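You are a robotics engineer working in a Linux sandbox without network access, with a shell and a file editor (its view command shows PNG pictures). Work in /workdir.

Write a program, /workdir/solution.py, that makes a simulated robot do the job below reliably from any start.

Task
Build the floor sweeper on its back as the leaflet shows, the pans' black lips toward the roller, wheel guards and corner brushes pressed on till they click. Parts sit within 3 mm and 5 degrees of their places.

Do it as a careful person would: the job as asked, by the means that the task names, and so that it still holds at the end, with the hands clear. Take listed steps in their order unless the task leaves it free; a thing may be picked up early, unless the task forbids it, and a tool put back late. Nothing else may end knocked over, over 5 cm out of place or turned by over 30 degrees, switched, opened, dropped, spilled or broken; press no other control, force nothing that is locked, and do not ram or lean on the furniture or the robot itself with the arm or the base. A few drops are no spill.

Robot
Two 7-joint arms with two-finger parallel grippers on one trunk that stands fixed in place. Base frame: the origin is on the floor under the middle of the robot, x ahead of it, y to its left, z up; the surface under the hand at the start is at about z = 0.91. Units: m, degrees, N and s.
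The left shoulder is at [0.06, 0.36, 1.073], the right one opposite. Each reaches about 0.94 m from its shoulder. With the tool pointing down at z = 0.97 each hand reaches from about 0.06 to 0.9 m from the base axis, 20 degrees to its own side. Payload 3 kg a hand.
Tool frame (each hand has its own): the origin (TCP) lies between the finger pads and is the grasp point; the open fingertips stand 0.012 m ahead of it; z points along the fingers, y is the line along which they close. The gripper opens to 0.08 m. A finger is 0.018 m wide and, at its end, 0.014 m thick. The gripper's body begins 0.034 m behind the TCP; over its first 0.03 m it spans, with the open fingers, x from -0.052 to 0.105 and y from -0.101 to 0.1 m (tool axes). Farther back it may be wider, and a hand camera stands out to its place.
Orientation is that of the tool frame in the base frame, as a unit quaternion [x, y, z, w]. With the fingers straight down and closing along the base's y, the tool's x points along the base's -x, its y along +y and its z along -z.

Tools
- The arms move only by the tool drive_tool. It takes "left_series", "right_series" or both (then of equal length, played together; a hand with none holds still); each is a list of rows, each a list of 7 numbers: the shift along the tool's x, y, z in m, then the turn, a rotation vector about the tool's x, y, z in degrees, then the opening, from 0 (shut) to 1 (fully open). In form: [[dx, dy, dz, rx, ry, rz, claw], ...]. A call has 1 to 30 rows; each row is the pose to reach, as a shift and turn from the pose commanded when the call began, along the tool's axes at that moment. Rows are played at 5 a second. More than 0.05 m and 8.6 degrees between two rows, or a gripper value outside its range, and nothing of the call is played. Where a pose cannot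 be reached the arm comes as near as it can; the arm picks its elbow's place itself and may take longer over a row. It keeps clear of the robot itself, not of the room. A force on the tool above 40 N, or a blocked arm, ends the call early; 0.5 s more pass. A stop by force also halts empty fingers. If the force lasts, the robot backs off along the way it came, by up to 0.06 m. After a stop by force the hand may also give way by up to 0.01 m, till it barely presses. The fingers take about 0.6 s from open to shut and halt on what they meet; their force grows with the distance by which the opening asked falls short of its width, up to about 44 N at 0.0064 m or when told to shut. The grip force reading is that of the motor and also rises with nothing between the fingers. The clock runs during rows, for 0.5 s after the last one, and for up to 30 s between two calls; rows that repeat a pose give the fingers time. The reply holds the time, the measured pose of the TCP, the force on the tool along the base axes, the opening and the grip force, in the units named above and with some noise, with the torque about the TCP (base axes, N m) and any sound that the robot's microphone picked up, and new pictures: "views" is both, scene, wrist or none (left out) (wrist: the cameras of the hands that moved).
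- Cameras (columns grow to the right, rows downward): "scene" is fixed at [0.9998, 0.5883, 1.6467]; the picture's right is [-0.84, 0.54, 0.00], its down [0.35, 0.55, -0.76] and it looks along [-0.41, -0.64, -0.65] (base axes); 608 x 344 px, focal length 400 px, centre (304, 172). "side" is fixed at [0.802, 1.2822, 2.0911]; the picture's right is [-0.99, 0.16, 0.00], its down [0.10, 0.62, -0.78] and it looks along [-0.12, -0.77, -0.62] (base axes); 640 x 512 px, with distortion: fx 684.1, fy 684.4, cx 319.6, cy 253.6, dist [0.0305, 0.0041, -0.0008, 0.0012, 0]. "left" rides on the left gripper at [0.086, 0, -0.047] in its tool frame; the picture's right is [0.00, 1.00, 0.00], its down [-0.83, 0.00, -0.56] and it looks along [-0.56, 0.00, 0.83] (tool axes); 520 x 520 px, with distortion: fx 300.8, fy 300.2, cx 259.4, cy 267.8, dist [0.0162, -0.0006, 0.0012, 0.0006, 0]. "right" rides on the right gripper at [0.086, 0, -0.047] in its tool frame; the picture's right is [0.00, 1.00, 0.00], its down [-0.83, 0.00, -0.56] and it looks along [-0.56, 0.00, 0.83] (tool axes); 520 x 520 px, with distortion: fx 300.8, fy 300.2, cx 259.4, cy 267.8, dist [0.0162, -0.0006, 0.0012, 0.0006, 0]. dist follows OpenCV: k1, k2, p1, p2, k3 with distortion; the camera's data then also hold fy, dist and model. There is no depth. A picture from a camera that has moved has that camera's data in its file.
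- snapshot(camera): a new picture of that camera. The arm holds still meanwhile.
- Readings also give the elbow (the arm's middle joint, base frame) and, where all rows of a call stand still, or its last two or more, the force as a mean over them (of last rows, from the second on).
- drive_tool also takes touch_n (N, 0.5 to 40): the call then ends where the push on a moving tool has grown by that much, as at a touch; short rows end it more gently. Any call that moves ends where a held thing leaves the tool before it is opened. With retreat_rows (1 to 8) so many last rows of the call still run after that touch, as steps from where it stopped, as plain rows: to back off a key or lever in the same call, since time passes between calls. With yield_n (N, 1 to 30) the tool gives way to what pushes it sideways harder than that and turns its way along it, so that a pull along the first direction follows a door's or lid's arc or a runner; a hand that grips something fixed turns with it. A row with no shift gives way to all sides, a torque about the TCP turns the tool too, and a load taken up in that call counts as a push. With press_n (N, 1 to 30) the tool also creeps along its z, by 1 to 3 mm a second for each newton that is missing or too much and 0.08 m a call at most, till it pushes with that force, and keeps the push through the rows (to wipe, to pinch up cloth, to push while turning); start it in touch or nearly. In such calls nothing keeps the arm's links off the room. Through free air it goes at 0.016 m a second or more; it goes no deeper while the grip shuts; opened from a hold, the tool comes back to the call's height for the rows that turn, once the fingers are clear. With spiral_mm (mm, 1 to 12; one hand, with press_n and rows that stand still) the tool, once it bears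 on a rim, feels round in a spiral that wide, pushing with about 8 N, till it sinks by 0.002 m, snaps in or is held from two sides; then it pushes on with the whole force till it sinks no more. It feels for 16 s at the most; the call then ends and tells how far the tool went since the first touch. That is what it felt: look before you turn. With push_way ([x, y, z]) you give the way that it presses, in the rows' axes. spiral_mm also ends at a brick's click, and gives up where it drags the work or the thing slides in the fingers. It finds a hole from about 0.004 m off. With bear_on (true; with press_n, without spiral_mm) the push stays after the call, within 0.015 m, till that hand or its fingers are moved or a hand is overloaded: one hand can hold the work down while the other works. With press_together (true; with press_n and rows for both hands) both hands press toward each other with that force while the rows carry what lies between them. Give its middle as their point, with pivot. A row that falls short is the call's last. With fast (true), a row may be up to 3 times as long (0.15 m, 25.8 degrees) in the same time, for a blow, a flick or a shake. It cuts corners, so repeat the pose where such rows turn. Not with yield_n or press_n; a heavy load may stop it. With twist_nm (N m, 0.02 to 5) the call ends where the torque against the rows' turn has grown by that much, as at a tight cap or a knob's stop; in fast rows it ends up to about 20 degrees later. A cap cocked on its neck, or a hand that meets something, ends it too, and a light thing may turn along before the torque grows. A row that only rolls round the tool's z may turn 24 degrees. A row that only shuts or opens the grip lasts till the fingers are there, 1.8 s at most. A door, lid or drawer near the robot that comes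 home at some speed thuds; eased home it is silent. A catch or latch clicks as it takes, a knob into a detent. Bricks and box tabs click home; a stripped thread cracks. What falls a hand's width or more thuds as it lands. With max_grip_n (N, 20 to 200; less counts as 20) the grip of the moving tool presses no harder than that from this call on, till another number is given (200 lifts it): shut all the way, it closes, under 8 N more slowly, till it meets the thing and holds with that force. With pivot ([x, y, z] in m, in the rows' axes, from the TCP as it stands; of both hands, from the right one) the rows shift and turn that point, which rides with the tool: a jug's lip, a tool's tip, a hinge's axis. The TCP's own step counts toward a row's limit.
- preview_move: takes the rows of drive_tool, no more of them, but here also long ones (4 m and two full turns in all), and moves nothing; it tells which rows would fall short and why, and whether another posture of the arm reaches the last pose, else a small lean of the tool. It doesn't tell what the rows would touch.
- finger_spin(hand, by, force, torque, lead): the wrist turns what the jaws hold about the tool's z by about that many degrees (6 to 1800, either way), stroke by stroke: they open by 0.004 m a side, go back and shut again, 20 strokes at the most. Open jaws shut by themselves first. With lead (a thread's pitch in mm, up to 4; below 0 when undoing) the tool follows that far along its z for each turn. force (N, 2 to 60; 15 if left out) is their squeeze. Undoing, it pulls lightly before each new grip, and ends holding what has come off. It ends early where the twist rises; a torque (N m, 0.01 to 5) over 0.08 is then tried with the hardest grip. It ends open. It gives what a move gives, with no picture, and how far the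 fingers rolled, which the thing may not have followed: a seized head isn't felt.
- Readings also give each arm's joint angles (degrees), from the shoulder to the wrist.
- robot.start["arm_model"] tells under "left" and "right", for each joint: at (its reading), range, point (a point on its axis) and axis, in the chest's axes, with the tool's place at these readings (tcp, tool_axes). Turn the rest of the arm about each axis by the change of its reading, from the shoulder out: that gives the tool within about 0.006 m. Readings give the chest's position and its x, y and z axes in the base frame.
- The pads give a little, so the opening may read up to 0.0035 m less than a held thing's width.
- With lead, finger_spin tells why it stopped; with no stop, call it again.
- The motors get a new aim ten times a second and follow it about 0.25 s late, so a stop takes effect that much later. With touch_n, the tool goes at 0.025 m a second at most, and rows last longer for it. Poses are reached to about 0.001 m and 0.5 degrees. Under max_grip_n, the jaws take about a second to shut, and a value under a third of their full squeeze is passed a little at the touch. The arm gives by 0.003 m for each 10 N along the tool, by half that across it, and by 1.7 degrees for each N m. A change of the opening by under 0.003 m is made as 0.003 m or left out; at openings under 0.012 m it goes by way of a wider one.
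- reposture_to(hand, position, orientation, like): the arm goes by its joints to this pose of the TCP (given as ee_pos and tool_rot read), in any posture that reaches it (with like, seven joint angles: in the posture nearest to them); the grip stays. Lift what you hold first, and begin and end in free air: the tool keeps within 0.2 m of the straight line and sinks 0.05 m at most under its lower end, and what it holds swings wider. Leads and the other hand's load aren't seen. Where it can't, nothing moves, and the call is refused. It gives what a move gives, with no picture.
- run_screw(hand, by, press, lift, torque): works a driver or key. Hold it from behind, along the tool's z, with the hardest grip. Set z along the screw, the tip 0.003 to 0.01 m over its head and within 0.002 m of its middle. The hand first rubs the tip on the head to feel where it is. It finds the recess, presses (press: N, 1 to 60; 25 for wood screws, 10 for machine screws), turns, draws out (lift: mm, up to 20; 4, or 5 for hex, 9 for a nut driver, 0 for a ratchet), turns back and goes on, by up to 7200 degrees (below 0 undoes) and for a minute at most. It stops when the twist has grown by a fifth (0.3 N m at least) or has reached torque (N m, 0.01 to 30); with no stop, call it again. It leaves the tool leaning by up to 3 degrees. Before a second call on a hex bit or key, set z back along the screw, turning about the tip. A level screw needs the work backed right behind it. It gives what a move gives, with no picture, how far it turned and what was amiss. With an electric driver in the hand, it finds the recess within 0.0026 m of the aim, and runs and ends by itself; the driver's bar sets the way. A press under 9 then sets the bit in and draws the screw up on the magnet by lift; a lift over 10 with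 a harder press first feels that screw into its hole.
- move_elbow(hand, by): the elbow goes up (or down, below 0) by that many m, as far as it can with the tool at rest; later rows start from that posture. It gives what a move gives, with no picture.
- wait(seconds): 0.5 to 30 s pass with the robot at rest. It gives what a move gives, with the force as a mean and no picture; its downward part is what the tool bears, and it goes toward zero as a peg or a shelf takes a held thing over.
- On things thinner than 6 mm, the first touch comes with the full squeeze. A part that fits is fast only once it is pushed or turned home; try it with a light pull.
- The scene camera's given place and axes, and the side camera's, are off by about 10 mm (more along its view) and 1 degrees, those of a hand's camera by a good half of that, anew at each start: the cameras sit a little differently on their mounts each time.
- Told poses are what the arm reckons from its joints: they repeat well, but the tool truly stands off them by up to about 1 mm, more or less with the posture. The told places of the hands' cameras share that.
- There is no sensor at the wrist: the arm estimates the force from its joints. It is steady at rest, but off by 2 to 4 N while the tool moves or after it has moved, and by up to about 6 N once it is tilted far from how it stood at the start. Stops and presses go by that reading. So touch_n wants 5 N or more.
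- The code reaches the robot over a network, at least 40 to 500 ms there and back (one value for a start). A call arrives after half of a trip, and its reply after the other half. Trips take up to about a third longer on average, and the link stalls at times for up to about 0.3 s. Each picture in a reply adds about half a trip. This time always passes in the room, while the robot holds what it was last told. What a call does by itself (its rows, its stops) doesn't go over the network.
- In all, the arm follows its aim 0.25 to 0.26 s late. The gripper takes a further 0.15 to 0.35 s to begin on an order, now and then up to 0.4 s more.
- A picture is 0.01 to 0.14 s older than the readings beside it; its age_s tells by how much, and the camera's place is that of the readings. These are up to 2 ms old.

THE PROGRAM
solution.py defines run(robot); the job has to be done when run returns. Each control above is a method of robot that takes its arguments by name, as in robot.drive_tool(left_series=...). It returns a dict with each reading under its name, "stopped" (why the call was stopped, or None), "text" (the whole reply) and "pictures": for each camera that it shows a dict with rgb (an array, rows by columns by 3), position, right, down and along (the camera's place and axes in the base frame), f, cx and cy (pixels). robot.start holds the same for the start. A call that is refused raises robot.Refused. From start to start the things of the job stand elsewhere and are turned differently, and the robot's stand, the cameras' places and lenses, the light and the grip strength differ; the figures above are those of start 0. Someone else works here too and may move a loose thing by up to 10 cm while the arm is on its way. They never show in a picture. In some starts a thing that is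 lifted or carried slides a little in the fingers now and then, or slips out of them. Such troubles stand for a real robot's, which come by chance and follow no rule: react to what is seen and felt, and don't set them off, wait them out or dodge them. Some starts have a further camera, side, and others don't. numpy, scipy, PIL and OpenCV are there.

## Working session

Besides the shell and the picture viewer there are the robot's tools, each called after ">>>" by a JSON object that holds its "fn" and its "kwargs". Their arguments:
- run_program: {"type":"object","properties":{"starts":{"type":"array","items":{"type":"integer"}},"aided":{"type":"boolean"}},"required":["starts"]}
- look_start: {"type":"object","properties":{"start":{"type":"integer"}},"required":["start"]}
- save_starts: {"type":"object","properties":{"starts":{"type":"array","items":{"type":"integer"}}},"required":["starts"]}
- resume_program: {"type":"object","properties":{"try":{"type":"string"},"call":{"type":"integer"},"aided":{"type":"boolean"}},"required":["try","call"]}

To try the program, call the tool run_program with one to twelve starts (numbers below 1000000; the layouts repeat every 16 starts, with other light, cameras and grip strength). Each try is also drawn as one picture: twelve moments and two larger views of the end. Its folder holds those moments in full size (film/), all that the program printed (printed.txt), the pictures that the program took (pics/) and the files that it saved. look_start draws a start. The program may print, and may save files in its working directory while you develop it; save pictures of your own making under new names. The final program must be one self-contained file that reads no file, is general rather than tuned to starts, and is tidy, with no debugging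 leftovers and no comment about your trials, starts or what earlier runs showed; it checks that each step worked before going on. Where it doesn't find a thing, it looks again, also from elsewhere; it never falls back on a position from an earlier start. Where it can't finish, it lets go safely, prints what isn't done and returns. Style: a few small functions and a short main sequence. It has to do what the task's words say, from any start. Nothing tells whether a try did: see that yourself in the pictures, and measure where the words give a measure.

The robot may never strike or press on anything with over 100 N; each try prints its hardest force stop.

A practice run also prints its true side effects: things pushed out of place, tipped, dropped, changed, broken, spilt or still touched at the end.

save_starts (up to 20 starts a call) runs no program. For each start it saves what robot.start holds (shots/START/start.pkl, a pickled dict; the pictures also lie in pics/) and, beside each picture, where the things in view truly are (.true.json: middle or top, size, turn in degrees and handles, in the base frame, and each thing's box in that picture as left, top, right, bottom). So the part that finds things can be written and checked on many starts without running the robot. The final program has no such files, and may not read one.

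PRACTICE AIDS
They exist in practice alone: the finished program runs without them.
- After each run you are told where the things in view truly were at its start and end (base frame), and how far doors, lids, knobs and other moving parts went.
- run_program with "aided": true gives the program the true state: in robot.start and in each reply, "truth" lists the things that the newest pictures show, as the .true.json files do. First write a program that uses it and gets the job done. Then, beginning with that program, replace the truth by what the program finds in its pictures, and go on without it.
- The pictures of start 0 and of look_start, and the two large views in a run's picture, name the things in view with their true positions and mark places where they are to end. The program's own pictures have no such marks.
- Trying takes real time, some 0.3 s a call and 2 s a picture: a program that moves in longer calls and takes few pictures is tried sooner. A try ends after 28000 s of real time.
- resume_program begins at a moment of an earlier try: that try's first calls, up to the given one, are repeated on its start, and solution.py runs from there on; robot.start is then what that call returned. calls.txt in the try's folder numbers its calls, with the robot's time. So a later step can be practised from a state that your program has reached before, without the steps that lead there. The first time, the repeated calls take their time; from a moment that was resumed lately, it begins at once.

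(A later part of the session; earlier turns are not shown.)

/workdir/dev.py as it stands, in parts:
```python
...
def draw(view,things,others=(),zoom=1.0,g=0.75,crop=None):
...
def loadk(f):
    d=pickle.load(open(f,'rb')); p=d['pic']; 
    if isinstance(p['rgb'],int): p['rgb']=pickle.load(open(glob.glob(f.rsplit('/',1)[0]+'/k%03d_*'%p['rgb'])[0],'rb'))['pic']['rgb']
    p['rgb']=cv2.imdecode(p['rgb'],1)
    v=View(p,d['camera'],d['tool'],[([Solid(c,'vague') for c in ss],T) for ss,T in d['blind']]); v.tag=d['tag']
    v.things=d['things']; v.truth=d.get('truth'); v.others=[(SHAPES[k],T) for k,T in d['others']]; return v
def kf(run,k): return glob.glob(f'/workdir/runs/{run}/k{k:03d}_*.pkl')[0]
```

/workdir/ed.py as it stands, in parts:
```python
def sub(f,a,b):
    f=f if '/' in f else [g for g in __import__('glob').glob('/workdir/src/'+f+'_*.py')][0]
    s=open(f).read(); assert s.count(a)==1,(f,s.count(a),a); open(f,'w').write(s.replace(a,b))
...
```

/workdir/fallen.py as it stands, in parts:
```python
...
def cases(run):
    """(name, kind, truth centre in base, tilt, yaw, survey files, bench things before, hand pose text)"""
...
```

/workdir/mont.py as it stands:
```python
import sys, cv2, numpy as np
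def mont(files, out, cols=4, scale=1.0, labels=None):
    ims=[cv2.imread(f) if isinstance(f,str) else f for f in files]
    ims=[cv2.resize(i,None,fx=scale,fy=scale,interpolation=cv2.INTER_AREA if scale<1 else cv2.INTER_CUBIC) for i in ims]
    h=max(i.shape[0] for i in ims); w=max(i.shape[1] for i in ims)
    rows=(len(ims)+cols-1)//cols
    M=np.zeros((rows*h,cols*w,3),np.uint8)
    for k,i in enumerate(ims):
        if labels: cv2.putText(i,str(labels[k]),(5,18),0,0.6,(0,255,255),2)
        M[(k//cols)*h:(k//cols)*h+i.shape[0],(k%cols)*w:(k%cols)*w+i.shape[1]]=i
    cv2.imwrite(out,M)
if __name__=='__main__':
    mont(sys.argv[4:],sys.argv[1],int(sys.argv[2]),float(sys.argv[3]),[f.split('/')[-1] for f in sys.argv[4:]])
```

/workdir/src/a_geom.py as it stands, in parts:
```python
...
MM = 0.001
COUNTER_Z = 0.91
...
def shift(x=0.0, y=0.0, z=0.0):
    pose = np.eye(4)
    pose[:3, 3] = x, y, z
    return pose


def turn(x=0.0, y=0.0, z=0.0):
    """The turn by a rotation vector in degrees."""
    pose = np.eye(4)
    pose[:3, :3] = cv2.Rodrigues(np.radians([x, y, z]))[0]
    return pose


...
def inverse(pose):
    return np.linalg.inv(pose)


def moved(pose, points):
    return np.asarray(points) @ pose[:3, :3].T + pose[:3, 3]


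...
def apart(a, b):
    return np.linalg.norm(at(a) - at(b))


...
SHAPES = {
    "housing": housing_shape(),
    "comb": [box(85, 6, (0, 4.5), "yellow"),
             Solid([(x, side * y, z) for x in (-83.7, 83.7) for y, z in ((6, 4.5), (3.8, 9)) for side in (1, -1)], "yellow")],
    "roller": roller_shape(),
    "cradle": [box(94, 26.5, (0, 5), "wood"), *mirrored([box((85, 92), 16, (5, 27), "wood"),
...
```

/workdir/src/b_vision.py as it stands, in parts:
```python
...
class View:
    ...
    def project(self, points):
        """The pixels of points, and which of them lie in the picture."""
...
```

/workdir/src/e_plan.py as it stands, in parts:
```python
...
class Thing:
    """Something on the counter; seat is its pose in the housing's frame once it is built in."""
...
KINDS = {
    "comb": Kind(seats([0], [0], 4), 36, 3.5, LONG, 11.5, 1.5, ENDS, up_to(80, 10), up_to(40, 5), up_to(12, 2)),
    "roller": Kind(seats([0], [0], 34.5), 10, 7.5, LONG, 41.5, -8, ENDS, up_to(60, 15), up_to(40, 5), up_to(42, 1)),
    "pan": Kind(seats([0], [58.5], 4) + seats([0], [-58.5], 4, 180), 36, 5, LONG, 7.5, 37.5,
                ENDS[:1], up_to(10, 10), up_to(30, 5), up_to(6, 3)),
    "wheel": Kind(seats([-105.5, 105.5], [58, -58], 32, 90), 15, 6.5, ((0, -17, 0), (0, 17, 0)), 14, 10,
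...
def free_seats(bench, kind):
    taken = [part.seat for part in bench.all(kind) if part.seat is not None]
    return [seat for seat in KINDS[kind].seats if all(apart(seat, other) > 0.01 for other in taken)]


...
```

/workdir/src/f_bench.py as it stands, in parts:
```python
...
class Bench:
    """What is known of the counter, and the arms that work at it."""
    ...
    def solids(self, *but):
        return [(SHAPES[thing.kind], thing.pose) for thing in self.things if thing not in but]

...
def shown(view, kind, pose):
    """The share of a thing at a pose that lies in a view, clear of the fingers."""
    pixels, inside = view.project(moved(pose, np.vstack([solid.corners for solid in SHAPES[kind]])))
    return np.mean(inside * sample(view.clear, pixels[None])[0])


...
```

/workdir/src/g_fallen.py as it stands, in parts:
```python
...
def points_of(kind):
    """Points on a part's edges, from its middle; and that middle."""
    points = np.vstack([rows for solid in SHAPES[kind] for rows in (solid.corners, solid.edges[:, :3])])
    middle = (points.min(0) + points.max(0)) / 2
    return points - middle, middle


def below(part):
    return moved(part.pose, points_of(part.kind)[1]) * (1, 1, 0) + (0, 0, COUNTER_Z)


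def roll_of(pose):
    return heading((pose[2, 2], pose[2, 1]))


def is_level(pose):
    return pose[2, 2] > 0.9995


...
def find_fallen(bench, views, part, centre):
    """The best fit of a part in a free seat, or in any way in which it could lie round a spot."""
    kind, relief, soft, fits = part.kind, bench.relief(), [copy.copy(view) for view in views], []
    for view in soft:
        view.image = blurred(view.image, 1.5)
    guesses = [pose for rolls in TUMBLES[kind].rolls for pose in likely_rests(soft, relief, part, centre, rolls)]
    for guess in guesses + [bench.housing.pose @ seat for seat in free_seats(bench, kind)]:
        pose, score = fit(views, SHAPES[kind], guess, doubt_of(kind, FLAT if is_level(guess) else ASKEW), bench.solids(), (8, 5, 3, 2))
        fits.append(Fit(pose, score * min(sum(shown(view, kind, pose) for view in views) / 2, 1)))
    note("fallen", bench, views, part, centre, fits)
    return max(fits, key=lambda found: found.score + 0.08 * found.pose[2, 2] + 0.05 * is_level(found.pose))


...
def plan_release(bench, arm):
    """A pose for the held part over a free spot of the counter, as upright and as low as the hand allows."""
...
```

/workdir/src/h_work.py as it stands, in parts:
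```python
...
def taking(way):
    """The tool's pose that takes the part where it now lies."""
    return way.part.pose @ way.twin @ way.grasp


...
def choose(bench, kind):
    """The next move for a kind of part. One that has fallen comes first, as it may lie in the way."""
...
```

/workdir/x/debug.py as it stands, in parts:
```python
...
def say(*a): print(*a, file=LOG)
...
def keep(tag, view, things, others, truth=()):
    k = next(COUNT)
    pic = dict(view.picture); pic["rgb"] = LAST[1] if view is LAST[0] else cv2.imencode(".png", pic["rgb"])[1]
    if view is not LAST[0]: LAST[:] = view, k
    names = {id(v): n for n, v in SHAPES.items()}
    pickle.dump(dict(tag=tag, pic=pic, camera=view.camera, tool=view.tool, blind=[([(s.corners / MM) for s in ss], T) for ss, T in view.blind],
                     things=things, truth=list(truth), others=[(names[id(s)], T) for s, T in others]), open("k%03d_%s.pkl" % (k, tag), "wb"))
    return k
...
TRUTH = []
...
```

```bash
cd /workdir; cat x/debug.py x/drop.py dev.py t31.py t30.py fallen.py t23.py sh2.py lg.py ev.py ed.py
```

```text
import pickle, time, sys
LOG = open("log.txt", "w", buffering=1)
def fmt(T):
    s = to_steps(T); return '[%.1f %.1f %.1f | %.2f %.2f %.2f]' % (*s[:3] * 1000, *s[3:])
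def say(*a): print(*a, file=LOG)
COUNT = itertools.count()
LAST = [None, None]
def keep(tag, view, things, others, truth=()):
    k = next(COUNT)
    pic = dict(view.picture); pic["rgb"] = LAST[1] if view is LAST[0] else cv2.imencode(".png", pic["rgb"])[1]
    if view is not LAST[0]: LAST[:] = view, k
    names = {id(v): n for n, v in SHAPES.items()}
    pickle.dump(dict(tag=tag, pic=pic, camera=view.camera, tool=view.tool, blind=[([(s.corners / MM) for s in ss], T) for ss, T in view.blind],
                     things=things, truth=list(truth), others=[(names[id(s)], T) for s, T in others]), open("k%03d_%s.pkl" % (k, tag), "wb"))
    return k
def note(what, *a):
    if what == "calibrated":
        arm, H, misses, fits = a
        say("cal", arm.side, fmt(inverse(arm.told_mount) @ arm.mount), fmt(H), misses.round(2), [round(float(f.score), 2) for f in fits])
    elif what == "discover":
        b, kind, found = a
        say("  ", kind, *["%.2f/%.2f(%d,%d)" % (m, f.score, *(at(inverse(b.housing.pose) @ f.pose)[:2] * 1000)) for m, f in sorted(found, key=first, reverse=True)[:7]])
    elif what == "views":
        b, views = a
        for v in views: keep("survey", v, [(t.kind, t.pose) for t in b.things], [])
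        say("views", len(views), [(t.kind, fmt(inverse(b.housing.pose) @ t.pose)) for t in b.things[1:]])
    elif what == "fit":
        view, kind, guess, found, others = a
        f = sys._getframe(2); f = f.f_back if f.f_code.co_name == "<listcomp>" else f; tag = f.f_code.co_name.split("_")[-1].replace("housing", f.f_code.co_name[:4])
        k = keep(tag + "_" + kind, view, [(kind, found.pose), (kind, guess)], others, TRUTH)
        mid = moved(found.pose, (0, 0, MID[kind] * MM)); tr = [np.subtract(t["centre"], mid) for t in TRUTH if t["name"].endswith(kind)]
        d = min(tr, key=np.linalg.norm) @ found.pose[:3, :3] * 1000 if tr else None
        say("   k%d" % k, tag, kind, "%.2f" % found.score, fmt(inverse(guess) @ found.pose), "" if d is None else "T%s" % d.round().astype(int))
    else:
        say(what, *[fmt(x) if isinstance(x, np.ndarray) and x.shape == (4, 4) else round(x, 4) if isinstance(x, float) else x for x in a])
MID = dict(comb=4.5, roller=0, pan=24, wheel=0, guard=7, brush=12, housing=24.5, rack=18)
TRUTH = []
_run = run
class Spy:
    def __init__(s, robot): s.r = robot; s.start = robot.start; s.Refused = robot.Refused
    def __getattr__(s, n): return getattr(s.r, n)
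    def snapshot(s, **k):
        r = s.r.snapshot(**k); t = r.get("truth")
        if t: TRUTH[:] = t["things"] if isinstance(t, dict) and "things" in t else [x for v in t.values() for x in (v["things"] if isinstance(v, dict) else v)] if isinstance(t, dict) else t
        return r
    def drive_tool(s, **k):
        r = s.r.drive_tool(**k); st = r["stopped"]
        if r.get("heard"): say("      HEARD", r["heard"])
        if st and "as much as was asked" not in st: say("      STOP", r["clock"], st[:260])
        if "spiral_mm" in k: say("      SPIRAL", [l for l in r["text"].split("\n") if not l.startswith(("left", "right", "chest", "clock"))])
        return r
def run(robot): _run(Spy(robot))


import random, traceback
RNG = random.Random()
DROP = [None]
DROPPED = set()
_lift, _drive = lift, Spy.drive_tool
CHANCE = dict(comb=0.9, roller=0.9, pan=0.5, wheel=0.45, guard=0.5, brush=0.45)
def lift(bench, way):
    key = way.part.kind, len(free_seats(bench, way.part.kind))
    DROP[0] = None
    if key not in DROPPED and RNG.random() < CHANCE[key[0]]:
        DROP[:] = [RNG.choice(["lift", "carry", "carry"]), bench, way.arm, way.part.kind]
    DROPPED.add(key)
    return _lift(bench, way)
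def drive(s, **k):
    names = [f.name for f in traceback.extract_stack()]
    key = [n for n in k if n.endswith("_series")][0]; rows = k[key]
    if DROP[0] in names and len(rows) > 4 and "check_hold" not in names:
        _, bench, arm, kind = DROP
        cut = RNG.randrange(max(len(rows) - 6, 0), len(rows) - 2) if DROP[0] == "lift" else RNG.randrange(0, len(rows) - 2)
        say("SABOTAGE", kind, DROP[0], cut, len(rows)); DROP[0] = None
        rows = [r[:6] + [r[6] if i < cut else (arm.width + 0.005) / OPEN] for i, r in enumerate(rows[:cut + 4])]
        _drive(s, **{key: rows})
        r = _drive(s, **{key: [[0, 0, 0, 0, 0, 0, 0]] * 5}); r["stopped"] = "the held thing left the tool"
        s.snapshot(camera="scene"); seen = list(TRUTH); s.snapshot(camera=arm.side)
        seen += [t for t in TRUTH if t["centre"] not in [u["centre"] for u in seen]]
        for t in seen:
            if t["name"].endswith(kind) or kind == "comb" and "comb" in t["name"]:
                say("   LANDED", (moved(inverse(bench.housing.pose), t["centre"]) * 1000).round(), "yaw", t["yaw"], "tilt", t["tilt"], t["foot_top_z"])
        return r
    return _drive(s, **k)
Spy.drive_tool = drive
_build = build
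def build(bench):
    for _ in range(5):
        _build(bench)
        if not unfinished(bench): return
        kind = unfinished(bench)[0]; say("GAVE UP", kind)
        put_back(bench)
        for p in bench.all(kind):
            if p.seat is not None: p.clicked = True
        if free_seats(bench, kind):
            seat = free_seats(bench, kind)[0]
            if not missing(bench, kind): bench.things.remove([p for p in bench.all(kind) if p.seat is None][-1])
            bench.things.append(Thing(kind, bench.housing.pose @ seat, seat, True))
import glob,json,pickle,cv2,numpy as np,time
from mont import mont
exec(''.join(open(f).read() for f in sorted(glob.glob('/workdir/src/[a-y]_*.py'))))
def loadpic(f):
    p=json.load(open(f[:-4]+'.json')); p['rgb']=cv2.imread(f)[...,::-1].copy(); return p
def draw(view,things,others=(),zoom=1.0,g=0.75,crop=None):
    im=(np.clip(view.image[...,::-1]*0.8,0,1)**g*255).astype(np.uint8)
    im=cv2.resize(im,None,fx=zoom,fy=zoom,interpolation=cv2.INTER_CUBIC); allp=[]
    for s,T in things:
        E=outline(view,s,T,[o for o in things if o[1] is not T]+list(others)); pts=E.points
        if not len(pts): continue
        f,a,c=find_edges(view,E,T,3); px=view.project(moved(T,pts))[0]; m=abs(((f-px)*a).sum(1)); allp.append(px)
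        for p,mm,cc in zip(px,m,c):
            cv2.circle(im,tuple(int(round(((q+.5)*zoom-.5)*16)) for q in p),16,(0,255,0) if mm<1.0 and cc>.5 else (0,255,255) if mm<1.5 and cc>.3 else (255,0,255),-1,cv2.LINE_AA,4)
    if crop and allp:
        c=(np.vstack(allp).mean(0)*zoom).astype(int); c=np.clip(c,crop//2,np.array(im.shape[1::-1])-crop//2); im=im[c[1]-crop//2:c[1]+crop//2,c[0]-crop//2:c[0]+crop//2]
    return np.ascontiguousarray(im)
def fmt(T):
    s=to_steps(T); return '[%.1f %.1f %.1f | %.2f %.2f %.2f]'%(*s[:3]*1000,*s[3:])
def truth(i):
    th={}
    for c in ('scene','side','left','right'):
        for f in glob.glob(f'/workdir/shots/{i%16}/pics/000_{c}.true.json'):
            for t in json.load(open(f))['things']: th[(t['name'],tuple(t['centre']))]=t
    o={}
    for t in th.values():
        k=t['name'].split()[-1]; o.setdefault(k,[]).append(shift(*t['centre'][:2],0.91)@turn(z=t['yaw']))
    return o
def loadk(f):
    d=pickle.load(open(f,'rb')); p=d['pic']; 
    if isinstance(p['rgb'],int): p['rgb']=pickle.load(open(glob.glob(f.rsplit('/',1)[0]+'/k%03d_*'%p['rgb'])[0],'rb'))['pic']['rgb']
    p['rgb']=cv2.imdecode(p['rgb'],1)
    v=View(p,d['camera'],d['tool'],[([Solid(c,'vague') for c in ss],T) for ss,T in d['blind']]); v.tag=d['tag']
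    v.things=d['things']; v.truth=d.get('truth'); v.others=[(SHAPES[k],T) for k,T in d['others']]; return v
def kf(run,k): return glob.glob(f'/workdir/runs/{run}/k{k:03d}_*.pkl')[0]
from fallen import *
import dev
class R: pass
def bench_of(c,vs):
    r=R(); r.start=pickle.load(open('shots/0/start.pkl','rb')); b=Bench(r); th=vs[0].things; b.housing.pose=th[0][1]
    P=moved(b.housing.pose,c['pos'])
    b.things+=[Thing(k,T) for k,T in th[1:] if not (k==c['kind'] and np.linalg.norm(moved(T,middle_of(k))-P)<0.03)]
    return b,P
def tilt(T): return np.degrees(np.arctan2(T[2,1],T[2,2])),np.degrees(np.arcsin(T[2,0]))
if __name__=='__main__':
    rng=np.random.default_rng(0); ims=[];L=[]
    for c in cases(sys.argv[1]):
        if c['kind'] not in sys.argv[2:] and '%s%s'%(c['kind'],c['run'][-2:]) not in sys.argv[2:]: continue
        vs=[loadk(kf(c['run'],k)) for k in c['ks']]; b,P=bench_of(c,vs); kind=c['kind']
        start=shift(*P+np.r_[rng.uniform(-.025,.025,2),.05])@turn(z=c['yaw']+rng.uniform(-15,15)+90*(kind=='guard')*0)
        if kind=='guard': start=shift(*at(start))@turn(z=c['yaw']+rng.uniform(-15,15))
        got={}
        def nt(w,*a):
            if w=='fallen': got['fits']=a[1]
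            if w=='coarse': got.setdefault('c',[]).append('%.2f/%.2f'%(max(m for m,_ in a[1])/len(vs),max([m for m,T in a[1] if np.linalg.norm(moved(T,middle_of(kind))-P)<0.008]+[0])/len(vs)))
        dev.note=nt; t=time.time(); f=find_fallen(b,vs,kind,start)
        err=lambda f:np.linalg.norm(moved(f.pose,middle_of(kind))-P)*1000
        print(kind,c['run'][-2:],c['ks'][0],'tilt',c['tilt'],'-> %.2f err %.1f roll %.0f pitch %.0f'%(f.score,err(f),*tilt(f.pose)),'|',*['%.2f(%d,r%d)'%(g.score,err(g),tilt(g.pose)[0]) for g in sorted(got['fits'],key=lambda g:-g.score)[1:5]],'|',*got['c'][:5],'%.0fs'%(time.time()-t),flush=True)
        v=max(vs,key=lambda v:shown(v,kind,f.pose)-np.linalg.norm(v.project(P)[0]-260)/2000)
        small=kind in('wheel','brush'); im=draw(v,[(SHAPES[kind],f.pose)],b.solids(),2 if small else 1,.55,260 if small else 390)
        ims.append(cv2.resize(im,(260,260))); L.append('%s %s k%d'%(kind,c['run'][-2:],c['ks'][0]))
    mont(ims,'v/%s.png'%sys.argv[2],5,1,L)
import glob,re,sys
rows=[]
for d in sorted(glob.glob('runs/'+sys.argv[1]+'*')):
    L=open(d+'/log.txt').read().split('\n')
    for i,l in enumerate(L):
        if l.startswith('SABOTAGE'):
            landed=[x for x in L[i+1:i+14] if 'LANDED' in x]
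            t=[x for x in L[i+1:i+60] if x.startswith('TROUBLE')][0]
            p=[float(v) for v in re.search(r'\[(\S+) (\S+) (\S+) \|',t).groups()]
            def pos(x): return [float(v) for v in re.search(r'\[(.*?)\]',x)[1].split()]
            b=min(landed,key=lambda x:(pos(x)[0]-p[0])**2+(pos(x)[1]-p[1])**2) if landed else ''
            k=[re.search(r'k(\d+)',x)[1] for x in L[i+1:i+40] if re.match(r'\s+k\d+',x)][:1]
            rows.append((l.split()[1],l.split()[2],d[-2:],' '.join(l.split()[3:]),'hand %d %d %d'%tuple(p),re.sub(r' +',' ',b.replace('LANDED','')),k))
for r in sorted(rows): print(*r)
from dev import *
import re,sys,dev; dev.note=lambda *a:None
def cases(run):
    """(name, kind, truth centre in base, tilt, yaw, survey files, bench things before, hand pose text)"""
    out=[]
    for d in sorted(glob.glob('runs/'+run+'*')):
        L=open(d+'/log.txt').read().split('\n'); sv=sorted(int(f.split('/k')[1][:3]) for f in glob.glob(d+'/k*survey.pkl'))
        for i,l in enumerate(L):
            if l.startswith('SABOTAGE') and l.split()[2]=='carry':
                landed=[x for x in L[i+1:i+14] if 'LANDED' in x]
                t=[x for x in L[i+1:i+60] if x.startswith('TROUBLE')][0]
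                p=[float(v) for v in re.search(r'\[(\S+) (\S+) (\S+) \| (\S+) (\S+) (\S+)\]',t).groups()]
                pos=lambda x:[float(v) for v in re.search(r'\[(.*?)\]',x)[1].split()]
                b=min(landed,key=lambda x:(pos(x)[0]-p[0])**2+(pos(x)[1]-p[1])**2)
                k=int([re.search(r'k(\d+)',x)[1] for x in L[i+1:i+80] if re.match(r'\s+k\d+',x)][0])
                ks=[min(s for s in sv if s>k)]
                while ks[-1]+1 in sv and len(ks)<3: ks.append(ks[-1]+1)
                out.append(dict(run=d[5:],kind=l.split()[1],pos=np.array(pos(b))/1000,tilt=float(re.search(r'tilt (\S+)',b)[1]),yaw=float(re.search(r'yaw (\S+)',b)[1]),ks=ks,hand=p))
    return sorted(out,key=lambda c:c['kind'])
if __name__=='__main__':
    ims=[];L=[]
    for c in cases(sys.argv[1]):
        vs=[loadk(kf(c['run'],k)) for k in c['ks']]; H=vs[0].things[0][1]; P=moved(H,c['pos'])
        v=min(vs,key=lambda v:np.linalg.norm(v.project(P)[0]-(260,200))); px=np.clip(v.project(P)[0].astype(int),110,410)
        r=110 if c['kind'] in('wheel','brush') else 110
        im=draw(v,[],g=.55); r=60 if c['kind'] in('wheel','brush') else 110
        if r==60: px=np.clip(v.project(P)[0].astype(int),60,460)
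        ims.append(cv2.resize(im[px[1]-r:px[1]+r,px[0]-r:px[0]+r],(200,200))); L.append('%s %s k%d t%d'%(c['kind'],c['run'][-2:],c['ks'][0],c['tilt']))
    mont(ims,'v/a.png',7,1,L)
from dev import *
import sys,dev; dev.note=lambda *a:None
class R: pass
def state(run):
    s=int(run.split('start')[1]); f=sorted(glob.glob(f'runs/{run}/k*survey.pkl'))[-1]; th=pickle.load(open(f,'rb'))['things']
    r=R(); r.start=pickle.load(open(f'shots/{s%16}/start.pkl','rb')); b=Bench(r); b.housing.pose=th[0][1]; b.things+=[Thing(k,T) for k,T in th[1:]]; return b
if __name__=='__main__':
    b=state('017_start21'); H=b.housing.pose; c=b.all('comb')[0]
    for t in b.things: print(t.kind,fmt(inverse(H)@t.pose)) if t.kind in('comb','leaflet','bottle','roller') else 0
    for drop in ([],['bottle'],['leaflet'],['roller','cradle'],['bottle','leaflet']):
        rel=b.relief(c,*[t for t in b.things if t.kind in drop])
        for tg in (KINDS['comb'].seats,LEDGES):
            P=plan(b,c,tg,rel); print(drop,len(tg),round(P.cost,1),P.arm and (P.arm.side,fmt(P.grasp),fmt(P.twin)))
    fs=sorted(glob.glob('runs/017_start21/k*survey.pkl'))[:26]; ims=[]
    for f in fs:
        v=loadk(f)
        if v.project(at(b.all('bottle')[0].pose)+(0,0,.05))[1]:
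            im=draw(v,[])
            for t in b.all('bottle')+b.all('leaflet'):
                for p in v.project(moved(t.pose,SHAPES[t.kind][0].edges[:,:3]))[0]: cv2.circle(im,tuple(int(q) for q in np.clip(p,-999,999)),1,(255,0,255),-1)
            ims.append(im)
    mont(ims[:4],'v/a.png',4,1)
from dev import *
import sys
# sh2.py cols zoom run:k[g] ...   (g: draw the guess, n: draw nothing)
cols,zoom=int(sys.argv[1]),float(sys.argv[2]); ims=[];L=[]
for a in sys.argv[3:]:
    if ':' in a: run,a=a.split(':')
    f=kf(run,int(a.rstrip('gn'))); v=loadk(f); th=[] if a[-1]=='n' else v.things if 'survey' in f else [v.things[a[-1]=='g']]
    ims.append(draw(v,[(SHAPES[k],T) for k,T in th],v.others,zoom,g=.55,crop=520 if zoom>1 and th else None)); L.append(f.split('/')[-1][:-4]+a[-1]*a[-1].isalpha())
mont(ims,'v/a.png',cols,1,L)
import sys,glob,re
# lg.py RUNGLOB [from] [to] : compact log
def compact(d):
    out=[]; last=None
    for l in open(d+'/log.txt').read().split('\n'):
        l=re.sub(r'-?0\.00?(?=[ \]])',lambda m:'0' if not l[m.start()-1].isdigit() else m[0],l)
        m=re.match(r'\s+k(\d+) (\w+) (\w+) ([\d.]+) (\[.*?\]) ?(T.*)?',l)
        if m:
            if last and last[0][2]==m[2] and m[2] in('hold','judge','find') : last.append(m); out.pop()
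            else: last=[m]
            mar={'hold':[0,.1,.25],'judge':[0,.15]}.get(m[2],[0]*9)
            b=max(zip(last,mar*4),key=lambda e:float(e[0][4])-e[1])[0]
            out.append('  k%s %s %s %s %s'%(b[1],b[2],'/'.join(h[4].lstrip('0') for h in last),b[5],re.sub(r' +',' ',b[6] or '')))
            if m[2]=='hold' and len(last)==(3 if m[3] in('comb','pan','roller') else 2): last=None
        elif re.match(r'left_|right_|right joi|left joi|chest|   [a-z]+ |   [a-z]+$|views|      STOP.*it sank|      SPIRAL',l) or not l: continue
        else: out.append(l); last=None
    return out
if __name__=='__main__':
  for d in sorted(glob.glob('/workdir/runs/'+sys.argv[1]+('' if sys.argv[1][-1]=='/' else '*'))):
    print('==',d.strip('/').split('/')[-1]); out=compact(d)
    a=int(sys.argv[2]) if len(sys.argv)>2 else 0; b=int(sys.argv[3]) if len(sys.argv)>3 else None
    print('\n'.join(x[:200] for x in out[a:b]))
import sys,glob,re
from lg import compact
# ev.py RUNGLOB [n before] [pattern]: only the lines round troubles
n=int(sys.argv[2]) if len(sys.argv)>2 else 6
pat=sys.argv[3] if len(sys.argv)>3 else 'TROUBLE|STOP|thud'
for d in sorted(glob.glob('/workdir/runs/'+sys.argv[1]+('' if sys.argv[1][-1]=='/' else '*'))):
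    L=compact(d); keep=set(); print('==',d.strip('/').split('/')[-1],len(L),open(d+'/printed.txt').read().strip().split('\n')[-1][:100])
    for i,l in enumerate(L):
        if re.search(pat,l): keep|=set(range(max(0,i-n),i+1))
    last=-1
    for i in sorted(keep):
        if i!=last+1 and n: print('...')
        print(i,L[i][:220]); last=i
def sub(f,a,b):
    f=f if '/' in f else [g for g in __import__('glob').glob('/workdir/src/'+f+'_*.py')][0]
    s=open(f).read(); assert s.count(a)==1,(f,s.count(a),a); open(f,'w').write(s.replace(a,b))
def cut(f,a,b,new):
    f=f if '/' in f else [g for g in __import__('glob').glob('/workdir/src/'+f+'_*.py')][0]
    s=open(f).read(); i=s.index(a); j=s.index(b,i+1) if b else len(s); open(f,'w').write(s[:i]+new+s[j:])
```

```bash
cd /workdir; export OMP_NUM_THREADS=1
python3 - <<'E'
from ed import *
sub('x/debug.py','''    elif what == "fit":''','''    elif what == "coarse":
        pass
    elif what == "fallen":
        b, views, part, centre, fits = a
        fits = sorted(fits, key=lambda f: -f.score); mid = points_of(part.kind)[1]
        ks = [keep("fallen_" + part.kind, v, [(part.kind, fits[0].pose), (part.kind, part.pose)], b.solids(), TRUTH) for v in views] if fits[0].score > 0.3 or not FAR[0] else []
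        loc = lambda p: tuple((moved(inverse(b.housing.pose), p) * 1000).round().astype(int).tolist())
        say("fallen", part.kind, ks, "round", loc(centre), *["%.2f%s r%d" % (f.score, loc(moved(f.pose, mid)), roll_of(f.pose)) for f in fits[:4]],
            "T", [(loc(t["centre"]), t["tilt"]) for t in TRUTH if t["name"].endswith(part.kind) and np.linalg.norm(np.subtract(t["centre"], centre)) < 0.15])
    elif what == "fit":''')
sub('x/debug.py','TRUTH = []\n','TRUTH = []\nFAR = [False]\n')
E
cat > t31.py <<'E'
from fallen import *
import dev
class R: pass
def middle_of(k): return points_of(k)[1]
def bench_of(c,vs):
    s=int(c['run'].split('start')[1])
    r=R(); r.start=pickle.load(open(f'shots/{s%16}/start.pkl','rb')); b=Bench(r); th=vs[0].things; b.housing.pose=th[0][1]
    P=moved(b.housing.pose,c['pos'])
    b.things+=[Thing(k,T) for k,T in th[1:] if not (k==c['kind'] and np.linalg.norm(moved(T,middle_of(k))-P)<0.03)]
    for t in b.things:
        if t.kind in KINDS:
            t.seat=next((s for s in KINDS[t.kind].seats if apart(b.housing.pose@s,t.pose)<0.001),None)
    b.active=b.arms[0]
    return b,P
def tilt(T): return np.degrees(np.arctan2(T[2,1],T[2,2])),np.degrees(np.arcsin(T[2,0]))
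if __name__=='__main__':
    rng=np.random.default_rng(0); ims=[];L=[]; out=[]
    for c in cases(sys.argv[1]):
        if c['kind'] not in sys.argv[2:] and '%s%s'%(c['kind'],c['run'][-2:]) not in sys.argv[2:]: continue
        vs=[loadk(kf(c['run'],k)) for k in c['ks']]; b,P=bench_of(c,vs); kind=c['kind']
        start=shift(*P+np.r_[rng.uniform(-.025,.025,2),.05])@turn(z=c['yaw']+rng.uniform(-15,15))
        got={}
        def nt(w,*a):
            if w=='fallen': got['fits']=a[-1]
        part=Thing(kind,start)
        dev.note=nt; t=time.time(); f=find_fallen(b,vs,part,below(part))
        err=lambda f:np.linalg.norm(moved(f.pose,middle_of(kind))-P)*1000
        print(kind,c['run'][-2:],c['ks'][0],'tilt',c['tilt'],'-> %.2f err %.1f roll %.0f pitch %.0f'%(f.score,err(f),*tilt(f.pose)),'|',*['%.2f(%d,r%d)'%(g.score,err(g),tilt(g.pose)[0]) for g in sorted(got['fits'],key=lambda g:-g.score)[1:5]],'%.0fs'%(time.time()-t),flush=True)
        v=max(vs,key=lambda v:shown(v,kind,f.pose)-np.linalg.norm(v.project(P)[0]-260)/2000)
        small=kind in('wheel','brush'); im=draw(v,[(SHAPES[kind],f.pose)],b.solids(),2 if small else 1,.55,260 if small else 390)
        ims.append(cv2.resize(im,(260,260))); L.append('%s %s k%d'%(kind,c['run'][-2:],c['ks'][0]))
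        out.append((c,f.pose,f.score))
    mont(ims,'v/%s.png'%sys.argv[2],5,1,L); pickle.dump(out,open('/tmp/fallen_%s.pkl'%sys.argv[2],'wb'))
E
(timeout 560 python3 t31.py 019 wheel brush guard > /tmp/o1.txt 2>&1 &) ; timeout 560 python3 t31.py 019 comb roller pan > /tmp/o2.txt 2>&1; sleep 5; cat /tmp/o1.txt /tmp/o2.txt
```

```text
brush 48 333 tilt 0.0 -> 0.70 err 1.6 roll 0 pitch -0 | 0.64(1,r0) 0.36(10,r0) 0.32(48,r0) 0.28(10,r172) 16s
brush 52 322 tilt 0.0 -> 0.65 err 2.1 roll -0 pitch -0 | 0.64(2,r0) 0.40(5,r0) 0.30(83,r91) 0.27(80,r91) 19s
brush 52 339 tilt 77.0 -> 0.73 err 2.8 roll 70 pitch -0 | 0.56(2,r72) 0.48(14,r89) 0.45(4,r151) 0.43(4,r167) 14s
brush 55 229 tilt 146.0 -> 0.81 err 0.9 roll 155 pitch 2 | 0.80(0,r156) 0.78(1,r152) 0.52(5,r175) 0.50(2,r162) 20s
brush 56 305 tilt 0.0 -> 0.79 err 1.6 roll -0 pitch 0 | 0.78(1,r0) 0.59(7,r0) 0.49(6,r18) 0.37(7,r77) 20s
brush 60 273 tilt 77.0 -> 0.84 err 1.4 roll 84 pitch 2 | 0.77(3,r82) 0.49(6,r0) 0.43(13,r138) 0.42(9,r163) 18s
brush 60 289 tilt 0.0 -> 0.30 err 4.1 roll 0 pitch 0 | 0.27(51,r79) 0.27(56,r80) 0.22(29,r149) 0.22(39,r75) 19s
brush 60 413 tilt 169.0 -> 0.17 err 210.0 roll -0 pitch 0 | 0.05(3,r77) 0.05(3,r168) 0.04(7,r77) 0.04(8,r12) 4s
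brush 61 363 tilt 77.0 -> 0.50 err 3.8 roll 77 pitch -1 | 0.42(6,r76) 0.36(12,r88) 0.28(2,r151) 0.27(2,r150) 18s
brush 61 431 tilt 23.0 -> 0.49 err 2.5 roll 23 pitch 0 | 0.29(3,r61) 0.29(4,r57) 0.26(116,r0) 0.24(8,r66) 20s
guard 48 271 tilt 0.0 -> 1.00 err 1.4 roll -0 pitch -0 | 1.00(1,r0) 1.00(1,r0) 0.59(1,r0) 0.37(8,r0) 18s
guard 51 207 tilt 28.0 -> 0.63 err 33.5 roll -0 pitch -0 | 0.33(11,r-1) 0.29(40,r0) 0.25(46,r-9) 0.25(48,r-6) 18s
guard 56 250 tilt 0.0 -> 0.96 err 1.1 roll 0 pitch 0 | 0.96(1,r0) 0.96(1,r0) 0.96(1,r0) 0.23(15,r0) 17s
guard 60 243 tilt 0.0 -> 0.64 err 1.5 roll 0 pitch -0 | 0.64(1,r0) 0.54(3,r0) 0.30(29,r0) 0.18(54,r25) 18s
guard 61 280 tilt 7.0 -> 0.78 err 2.2 roll 0 pitch 6 | 0.65(3,r-1) 0.58(36,r2) 0.48(3,r0) 0.42(9,r-4) 18s
wheel 48 174 tilt 93.0 -> 0.83 err 1.5 roll 60 pitch 9 | 0.64(2,r80) 0.64(2,r66) 0.61(1,r66) 0.56(2,r73) 15s
wheel 51 137 tilt 11.0 -> 0.67 err 2.6 roll -0 pitch -0 | 0.63(0,r0) 0.46(0,r24) 0.43(7,r15) 0.42(9,r0) 20s
wheel 52 84 tilt 11.0 -> 0.81 err 1.4 roll -0 pitch 0 | 0.38(47,r82) 0.38(47,r38) 0.37(47,r63) 0.34(47,r45) 18s
wheel 52 248 tilt 84.0 -> 0.47 err 1.4 roll 71 pitch -6 | 0.34(4,r77) 0.33(2,r73) 0.32(8,r72) 0.32(8,r60) 7s
wheel 54 120 tilt 11.0 -> 0.84 err 1.0 roll -0 pitch 0 | 0.51(15,r0) 0.51(2,r39) 0.46(38,r31) 0.44(43,r0) 11s
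wheel 55 103 tilt 11.0 -> 0.53 err 3.7 roll -0 pitch 0 | 0.42(4,r6) 0.32(9,r51) 0.26(11,r0) 0.26(25,r0) 9s
wheel 57 228 tilt 104.0 -> 0.36 err 37.4 roll 38 pitch 0 | 0.38(37,r73) 0.38(34,r56) 0.36(37,r38) 0.31(32,r59) 16s
wheel 60 77 tilt 94.0 -> 0.66 err 2.1 roll 61 pitch 0 | 0.51(5,r52) 0.50(13,r35) 0.42(16,r0) 0.40(10,r38) 17s
wheel 60 106 tilt 11.0 -> 0.60 err 2.0 roll -0 pitch -0 | 0.60(1,r0) 0.59(1,r0) 0.53(3,r30) 0.41(12,r0) 22s
wheel 61 189 tilt 112.0 -> 0.82 err 1.8 roll 48 pitch 0 | 0.82(1,r47) 0.81(1,r69) 0.74(1,r59) 0.74(1,r44) 20s
comb 55 31 tilt 39.0 -> 0.91 err 4.8 roll 30 pitch 16 | 0.90(1,r178) 0.90(1,r-179) 0.81(2,r176) 0.78(4,r-106) 40s
comb 56 30 tilt 14.0 -> 0.99 err 2.0 roll -23 pitch -15 | 0.99(2,r-24) 0.99(2,r-24) 0.99(2,r-23) 0.99(1,r175) 47s
comb 57 29 tilt 0.0 -> 0.94 err 2.8 roll 0 pitch 0 | 0.94(2,r0) 0.94(2,r0) 0.94(2,r0) 0.93(2,r0) 43s
comb 59 32 tilt 90.0 -> 0.79 err 15.6 roll -96 pitch 14 | 0.66(20,r-26) 0.65(3,r87) 0.64(3,r87) 0.59(6,r85) 40s
comb 61 32 tilt 88.0 -> 0.99 err 2.4 roll 87 pitch 18 | 0.87(9,r88) 0.87(9,r88) 0.80(2,r-93) 0.80(2,r-93) 41s
pan 48 80 tilt 152.0 -> 0.47 err 4.0 roll -0 pitch 0 | 0.62(2,r-150) 0.47(3,r0) 0.46(5,r0) 0.45(4,r-160) 61s
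pan 51 70 tilt 0.0 -> 0.80 err 1.3 roll 1 pitch 0 | 0.78(1,r0) 0.72(2,r1) 0.50(7,r-152) 0.45(11,r-148) 52s
pan 54 81 tilt 18.0 -> 0.48 err 1.3 roll -2 pitch -12 | 0.38(10,r161) 0.33(5,r-2) 0.32(3,r-143) 0.30(5,r-150) 52s
pan 56 161 tilt 90.0 -> 0.29 err 23.4 roll -1 pitch -7 | 0.29(23,r-1) 0.29(44,r-3) 0.29(49,r-99) 0.29(45,r0) 59s
pan 57 62 tilt 16.0 -> 0.81 err 1.6 roll 1 pitch 16 | 0.80(1,r0) 0.41(5,r11) 0.32(19,r-149) 0.32(5,r140) 52s
pan 59 103 tilt 29.0 -> 0.83 err 1.5 roll 28 pitch 9 | 0.66(2,r27) 0.57(11,r-152) 0.57(11,r-152) 0.41(5,r18) 47s
```

```bash
cd /workdir; export OMP_NUM_THREADS=1
python3 - <<'E'
from ed import *
sub('g',"found.score + 0.08 * found.pose[2, 2] + 0.05 * is_level(found.pose))","found.score * (1 + 0.08 * found.pose[2, 2] + 0.05 * is_level(found.pose)))")
E
cat > t32.py <<'E'
from t31 import *
for name in sys.argv[1:]:
  for c,pose,score in pickle.load(open('/tmp/fallen_%s.pkl'%name,'rb')):
    vs=[loadk(kf(c['run'],c['ks'][0]))]; b,P=bench_of(c,vs); kind=c['kind']; H=b.housing.pose
    if np.linalg.norm(moved(pose,middle_of(kind))-P)>0.006: continue
    if not free_seats(b,kind): print('nofree'); continue
    part=Thing(kind,pose,fell=True); b.things.append(part); t=time.time()
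    head='%s %s k%d at %s r%.0f p%.0f'%(kind,c['run'][-2:],c['ks'][0],(c['pos']*1000).round().astype(int),*tilt(pose))
    try: way=choose(b,kind)
    except Trouble as e: print(head,'->',e,'%.0fs'%(time.time()-t)); continue
    s='%s %s cost %.1f w %.1f skew %d lean %.0f'%('fit' if way.target is not None else 'rescue',way.arm.side,way.cost,way.width,way.skew,np.degrees(np.arccos(-taking(way)[2,2])))
    if way.target is None:
        arm=way.arm; arm.load,arm.span,arm.origin,arm.held=part,way.width,part.pose,inverse(way.grasp); arm.width=way.width*MM
        t1=time.time(); R_=plan_release(b,arm); tool=R_@inverse(arm.held)
        s+=' | release at %s roll %.0f drop %.0f lean %.0f %.0fs'%((moved(inverse(H)@R_,middle_of(kind))*1000).round().astype(int),roll_of(R_),(moved(R_,points_of(kind)[0]+middle_of(kind))[:,2].min()-COUNTER_Z)*1000,np.degrees(np.arccos(-tool[2,2])),time.time()-t1)
    print(head,'->',s,'%.0fs'%(time.time()-t),flush=True)
E
(timeout 560 python3 t32.py wheel > /tmp/o1.txt 2>&1 &) ; timeout 560 python3 t32.py comb > /tmp/o2.txt 2>&1; sleep 45; cat /tmp/o1.txt /tmp/o2.txt
```

```text
brush 48 k333 at [105 115  44] r0 p-0 -> fit right cost 1.5 w 35.0 skew 0 lean 0 1s
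brush 52 k322 at [ 63 156  12] r-0 p-0 -> fit left cost 0.5 w 35.0 skew 0 lean 0 1s
brush 52 k339 at [192  90  15] r70 p-0 -> rescue left cost 8.6 w 36.0 skew 0 lean 20 | release at [180  90  18] roll -0 drop 6 lean 50 4s 4s
brush 55 k229 at [ -9 114  20] r155 p2 -> rescue left cost 16.3 w 36.0 skew 0 lean 2 | release at [180  70  20] roll 108 drop 0 lean 46 12s 12s
brush 56 k305 at [104 115  44] r-0 p0 -> fit left cost 0.4 w 35.0 skew 0 lean 0 1s
brush 60 k273 at [168 127  16] r84 p2 -> rescue left cost 7.0 w 36.0 skew 0 lean 30 | release at [180 130  32] roll 17 drop 16 lean 37 9s 9s
brush 60 k289 at [-60  40  51] r0 p0 -> fit left cost 0.4 w 35.0 skew 0 lean 0 0s
brush 61 k363 at [-52 155  15] r77 p-1 -> rescue right cost 7.5 w 36.0 skew 0 lean 20 | release at [-60 210  25] roll 0 drop 14 lean 56 3s 3s
brush 61 k431 at [-19 -32  56] r23 p0 -> fit left cost 0.8 w 35.0 skew 0 lean 23 0s
guard 48 k271 at [171 -59   6] r-0 p-0 -> fit left cost 1.6 w 32.5 skew 0 lean 0 0s
guard 56 k250 at [184  -1   7] r0 p0 -> fit left cost 1.4 w 32.5 skew 0 lean 0 0s
guard 60 k243 at [167  -7   7] r0 p-0 -> fit left cost 1.5 w 32.5 skew 0 lean 0 0s
guard 61 k280 at [153  -6  10] r0 p6 -> fit right cost 2.2 w 32.5 skew 0 lean 6 0s
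wheel 48 k174 at [247   1  19] r60 p9 -> rescue left cost 7.8 w 48.0 skew 0 lean 11 | release at [210  70  25] roll 0 drop 2 lean 55 2s 2s
wheel 51 k137 at [105  59  32] r-0 p-0 -> fit left cost 0.5 w 14.0 skew 0 lean 0 0s
wheel 52 k84 at [-62  61  63] r-0 p0 -> fit left cost 0.4 w 14.0 skew 0 lean 0 0s
Traceback (most recent call last):
  File "/workdir/t32.py", line 3, in <module>
    for c,pose,score in pickle.load(open('/tmp/fallen_%s.pkl'%name,'rb')):
                                    ~~~~^^^^^^^^^^^^^^^^^^^^^^^^^^^^^^^^
FileNotFoundError: [Errno 2] No such file or directory: '/tmp/fallen_comb.pkl'
```

```bash
cd /workdir; export OMP_NUM_THREADS=1; sleep 30; tail -n +17 /tmp/o1.txt; (timeout 540 python3 t31.py 019 comb > /tmp/o3.txt 2>&1 &) ; timeout 540 python3 t31.py 019 pan roller > /tmp/o2.txt 2>&1; cat /tmp/o2.txt /tmp/o3.txt
```

```text
wheel 52 k248 at [318  56  18] r71 p-6 -> rescue right cost 6.1 w 48.0 skew 0 lean 30 | release at [270  10  35] roll 7 drop 10 lean 40 12s 12s
wheel 54 k120 at [271 113  24] r-0 p0 -> fit left cost 0.5 w 14.0 skew 0 lean 0 0s
wheel 55 k103 at [333 -25  30] r-0 p0 -> fit left cost 0.5 w 14.0 skew 0 lean 0 0s
wheel 60 k77 at [166  61  22] r61 p0 -> rescue left cost 7.4 w 48.0 skew 0 lean 23 | release at [270 110  36] roll 6 drop 11 lean 43 5s 5s
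wheel 60 k106 at [105  59  31] r-0 p-0 -> fit left cost 0.5 w 14.0 skew 0 lean 0 0s
wheel 61 k189 at [146 129  18] r48 p0 -> rescue left cost 3.3 w 48.0 skew 0 lean 20 | release at [180 130  25] roll -0 drop 0 lean 28 2s 2s
pan 48 80 tilt 152.0 -> 0.64 err 2.4 roll -151 pitch -0 | 0.56(4,r-155) 0.47(4,r0) 0.46(2,r-164) 0.44(2,r-155) 46s
pan 51 70 tilt 0.0 -> 0.80 err 1.3 roll 1 pitch 1 | 0.80(1,r0) 0.79(1,r0) 0.78(1,r0) 0.68(3,r2) 59s
pan 54 81 tilt 18.0 -> 0.49 err 1.4 roll -2 pitch -12 | 0.45(10,r160) 0.34(12,r143) 0.33(5,r-2) 0.33(14,r150) 59s
pan 56 161 tilt 90.0 -> 0.38 err 42.0 roll 15 pitch -9 | 0.38(41,r15) 0.36(12,r0) 0.35(46,r157) 0.34(24,r0) 62s
pan 57 62 tilt 16.0 -> 0.81 err 1.7 roll 1 pitch 16 | 0.65(2,r1) 0.37(5,r13) 0.30(10,r14) 0.29(9,r-161) 59s
pan 59 103 tilt 29.0 -> 0.51 err 58.1 roll -2 pitch -17 | 0.42(13,r-156) 0.39(15,r162) 0.38(3,r12) 0.37(11,r-160) 48s
pan 61 103 tilt 0.0 -> 0.55 err 2.7 roll 0 pitch -0 | 0.54(2,r0) 0.53(2,r0) 0.48(8,r-157) 0.48(8,r163) 49s
pan 61 162 tilt 0.0 -> 0.73 err 2.6 roll 0 pitch -0 | 0.73(2,r0) 0.42(31,r0) 0.39(19,r0) 0.37(2,r0) 67s
roller 48 57 tilt 16.0 -> 0.64 err 0.6 roll 0 pitch -15 | 0.45(14,r0) 0.43(6,r0) 0.43(10,r0) 0.42(14,r0) 10s
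roller 54 42 tilt 51.0 -> 0.61 err 5.8 roll -1 pitch 16 | 0.61(3,r-1) 0.61(6,r0) 0.59(11,r0) 0.36(8,r0) 9s
roller 55 53 tilt 60.0 -> 0.51 err 7.2 roll 0 pitch -3 | 0.41(13,r0) 0.36(8,r0) 0.35(8,r0) 0.33(14,r0) 8s
roller 60 41 tilt 25.0 -> 0.75 err 2.0 roll -0 pitch 0 | 0.75(1,r0) 0.68(2,r0) 0.57(5,r0) 0.35(31,r0) 9s
comb 55 31 tilt 39.0 -> 0.91 err 4.8 roll 30 pitch 16 | 0.90(1,r178) 0.90(1,r-179) 0.81(2,r176) 0.78(4,r-106) 30s
comb 56 30 tilt 14.0 -> 0.99 err 2.0 roll -23 pitch -15 | 0.99(2,r-24) 0.99(2,r-24) 0.99(2,r-23) 0.99(1,r175) 34s
comb 57 29 tilt 0.0 -> 0.94 err 2.8 roll 0 pitch 0 | 0.94(2,r0) 0.94(2,r0) 0.94(2,r0) 0.93(2,r0) 42s
comb 59 32 tilt 90.0 -> 0.79 err 15.6 roll -96 pitch 14 | 0.66(20,r-26) 0.65(3,r87) 0.64(3,r87) 0.59(6,r85) 33s
comb 61 32 tilt 88.0 -> 0.99 err 2.4 roll 87 pitch 18 | 0.87(9,r88) 0.87(9,r88) 0.80(2,r-93) 0.80(2,r-93) 41s
```

```bash
cd /workdir; export OMP_NUM_THREADS=1; (timeout 500 python3 t32.py comb > /tmp/o1.txt 2>&1 &) ; timeout 500 python3 t32.py pan > /tmp/o2.txt 2>&1; sleep 20; cat /tmp/o1.txt /tmp/o2.txt
```

```text
comb 55 k31 at [-178   62   28] r30 p16 -> fit left cost 6.6 w 11.5 skew 0 lean 27 8s
comb 56 k30 at [-29   0  29] r-23 p-15 -> fit left cost 5.0 w 11.5 skew 0 lean 24 4s
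comb 57 k29 at [-267   53    4] r0 p0 -> fit left cost 18.8 w 11.5 skew 0 lean 21 10s
comb 61 k32 at [-46  37  34] r87 p18 -> rescue left cost 0.3 w 9.0 skew 0 lean 3 | release at [-30 170  21] roll 61 drop 14 lean 34 11s 12s
pan 48 k80 at [-207 -102   23] r-151 p-0 -> rescue left cost 3.3 w 57.1 skew 0 lean 33 | release at [-209 -100   23] roll -151 drop -3 lean 33 19s 19s
pan 51 k70 at [-2 58 28] r1 p1 -> fit left cost 0.8 w 7.5 skew 0 lean 1 0s
pan 54 k81 at [-10  52  53] r-2 p-12 -> fit left cost 0.8 w 7.5 skew 0 lean 13 0s
pan 57 k62 at [-146   23   46] r1 p16 -> fit left cost 0.9 w 7.5 skew 0 lean 16 0s
pan 61 k103 at [-263   22   23] r0 p-0 -> fit left cost 0.8 w 7.5 skew 0 lean 0 0s
pan 61 k162 at [-251    4   23] r0 p-0 -> fit left cost 1.0 w 7.5 skew 0 lean 0 0s
roller 48 k57 at [-25  39  44] r0 p-15 -> fit left cost 0.8 w 41.5 skew 0 lean 15 1s
roller 54 k42 at [-188   53   40] r-1 p16 -> fit left cost 2.7 w 41.5 skew 0 lean 24 0s
roller 60 k41 at [-154  138   21] r-0 p0 -> fit left cost 1.5 w 41.5 skew 0 lean 0 1s
```

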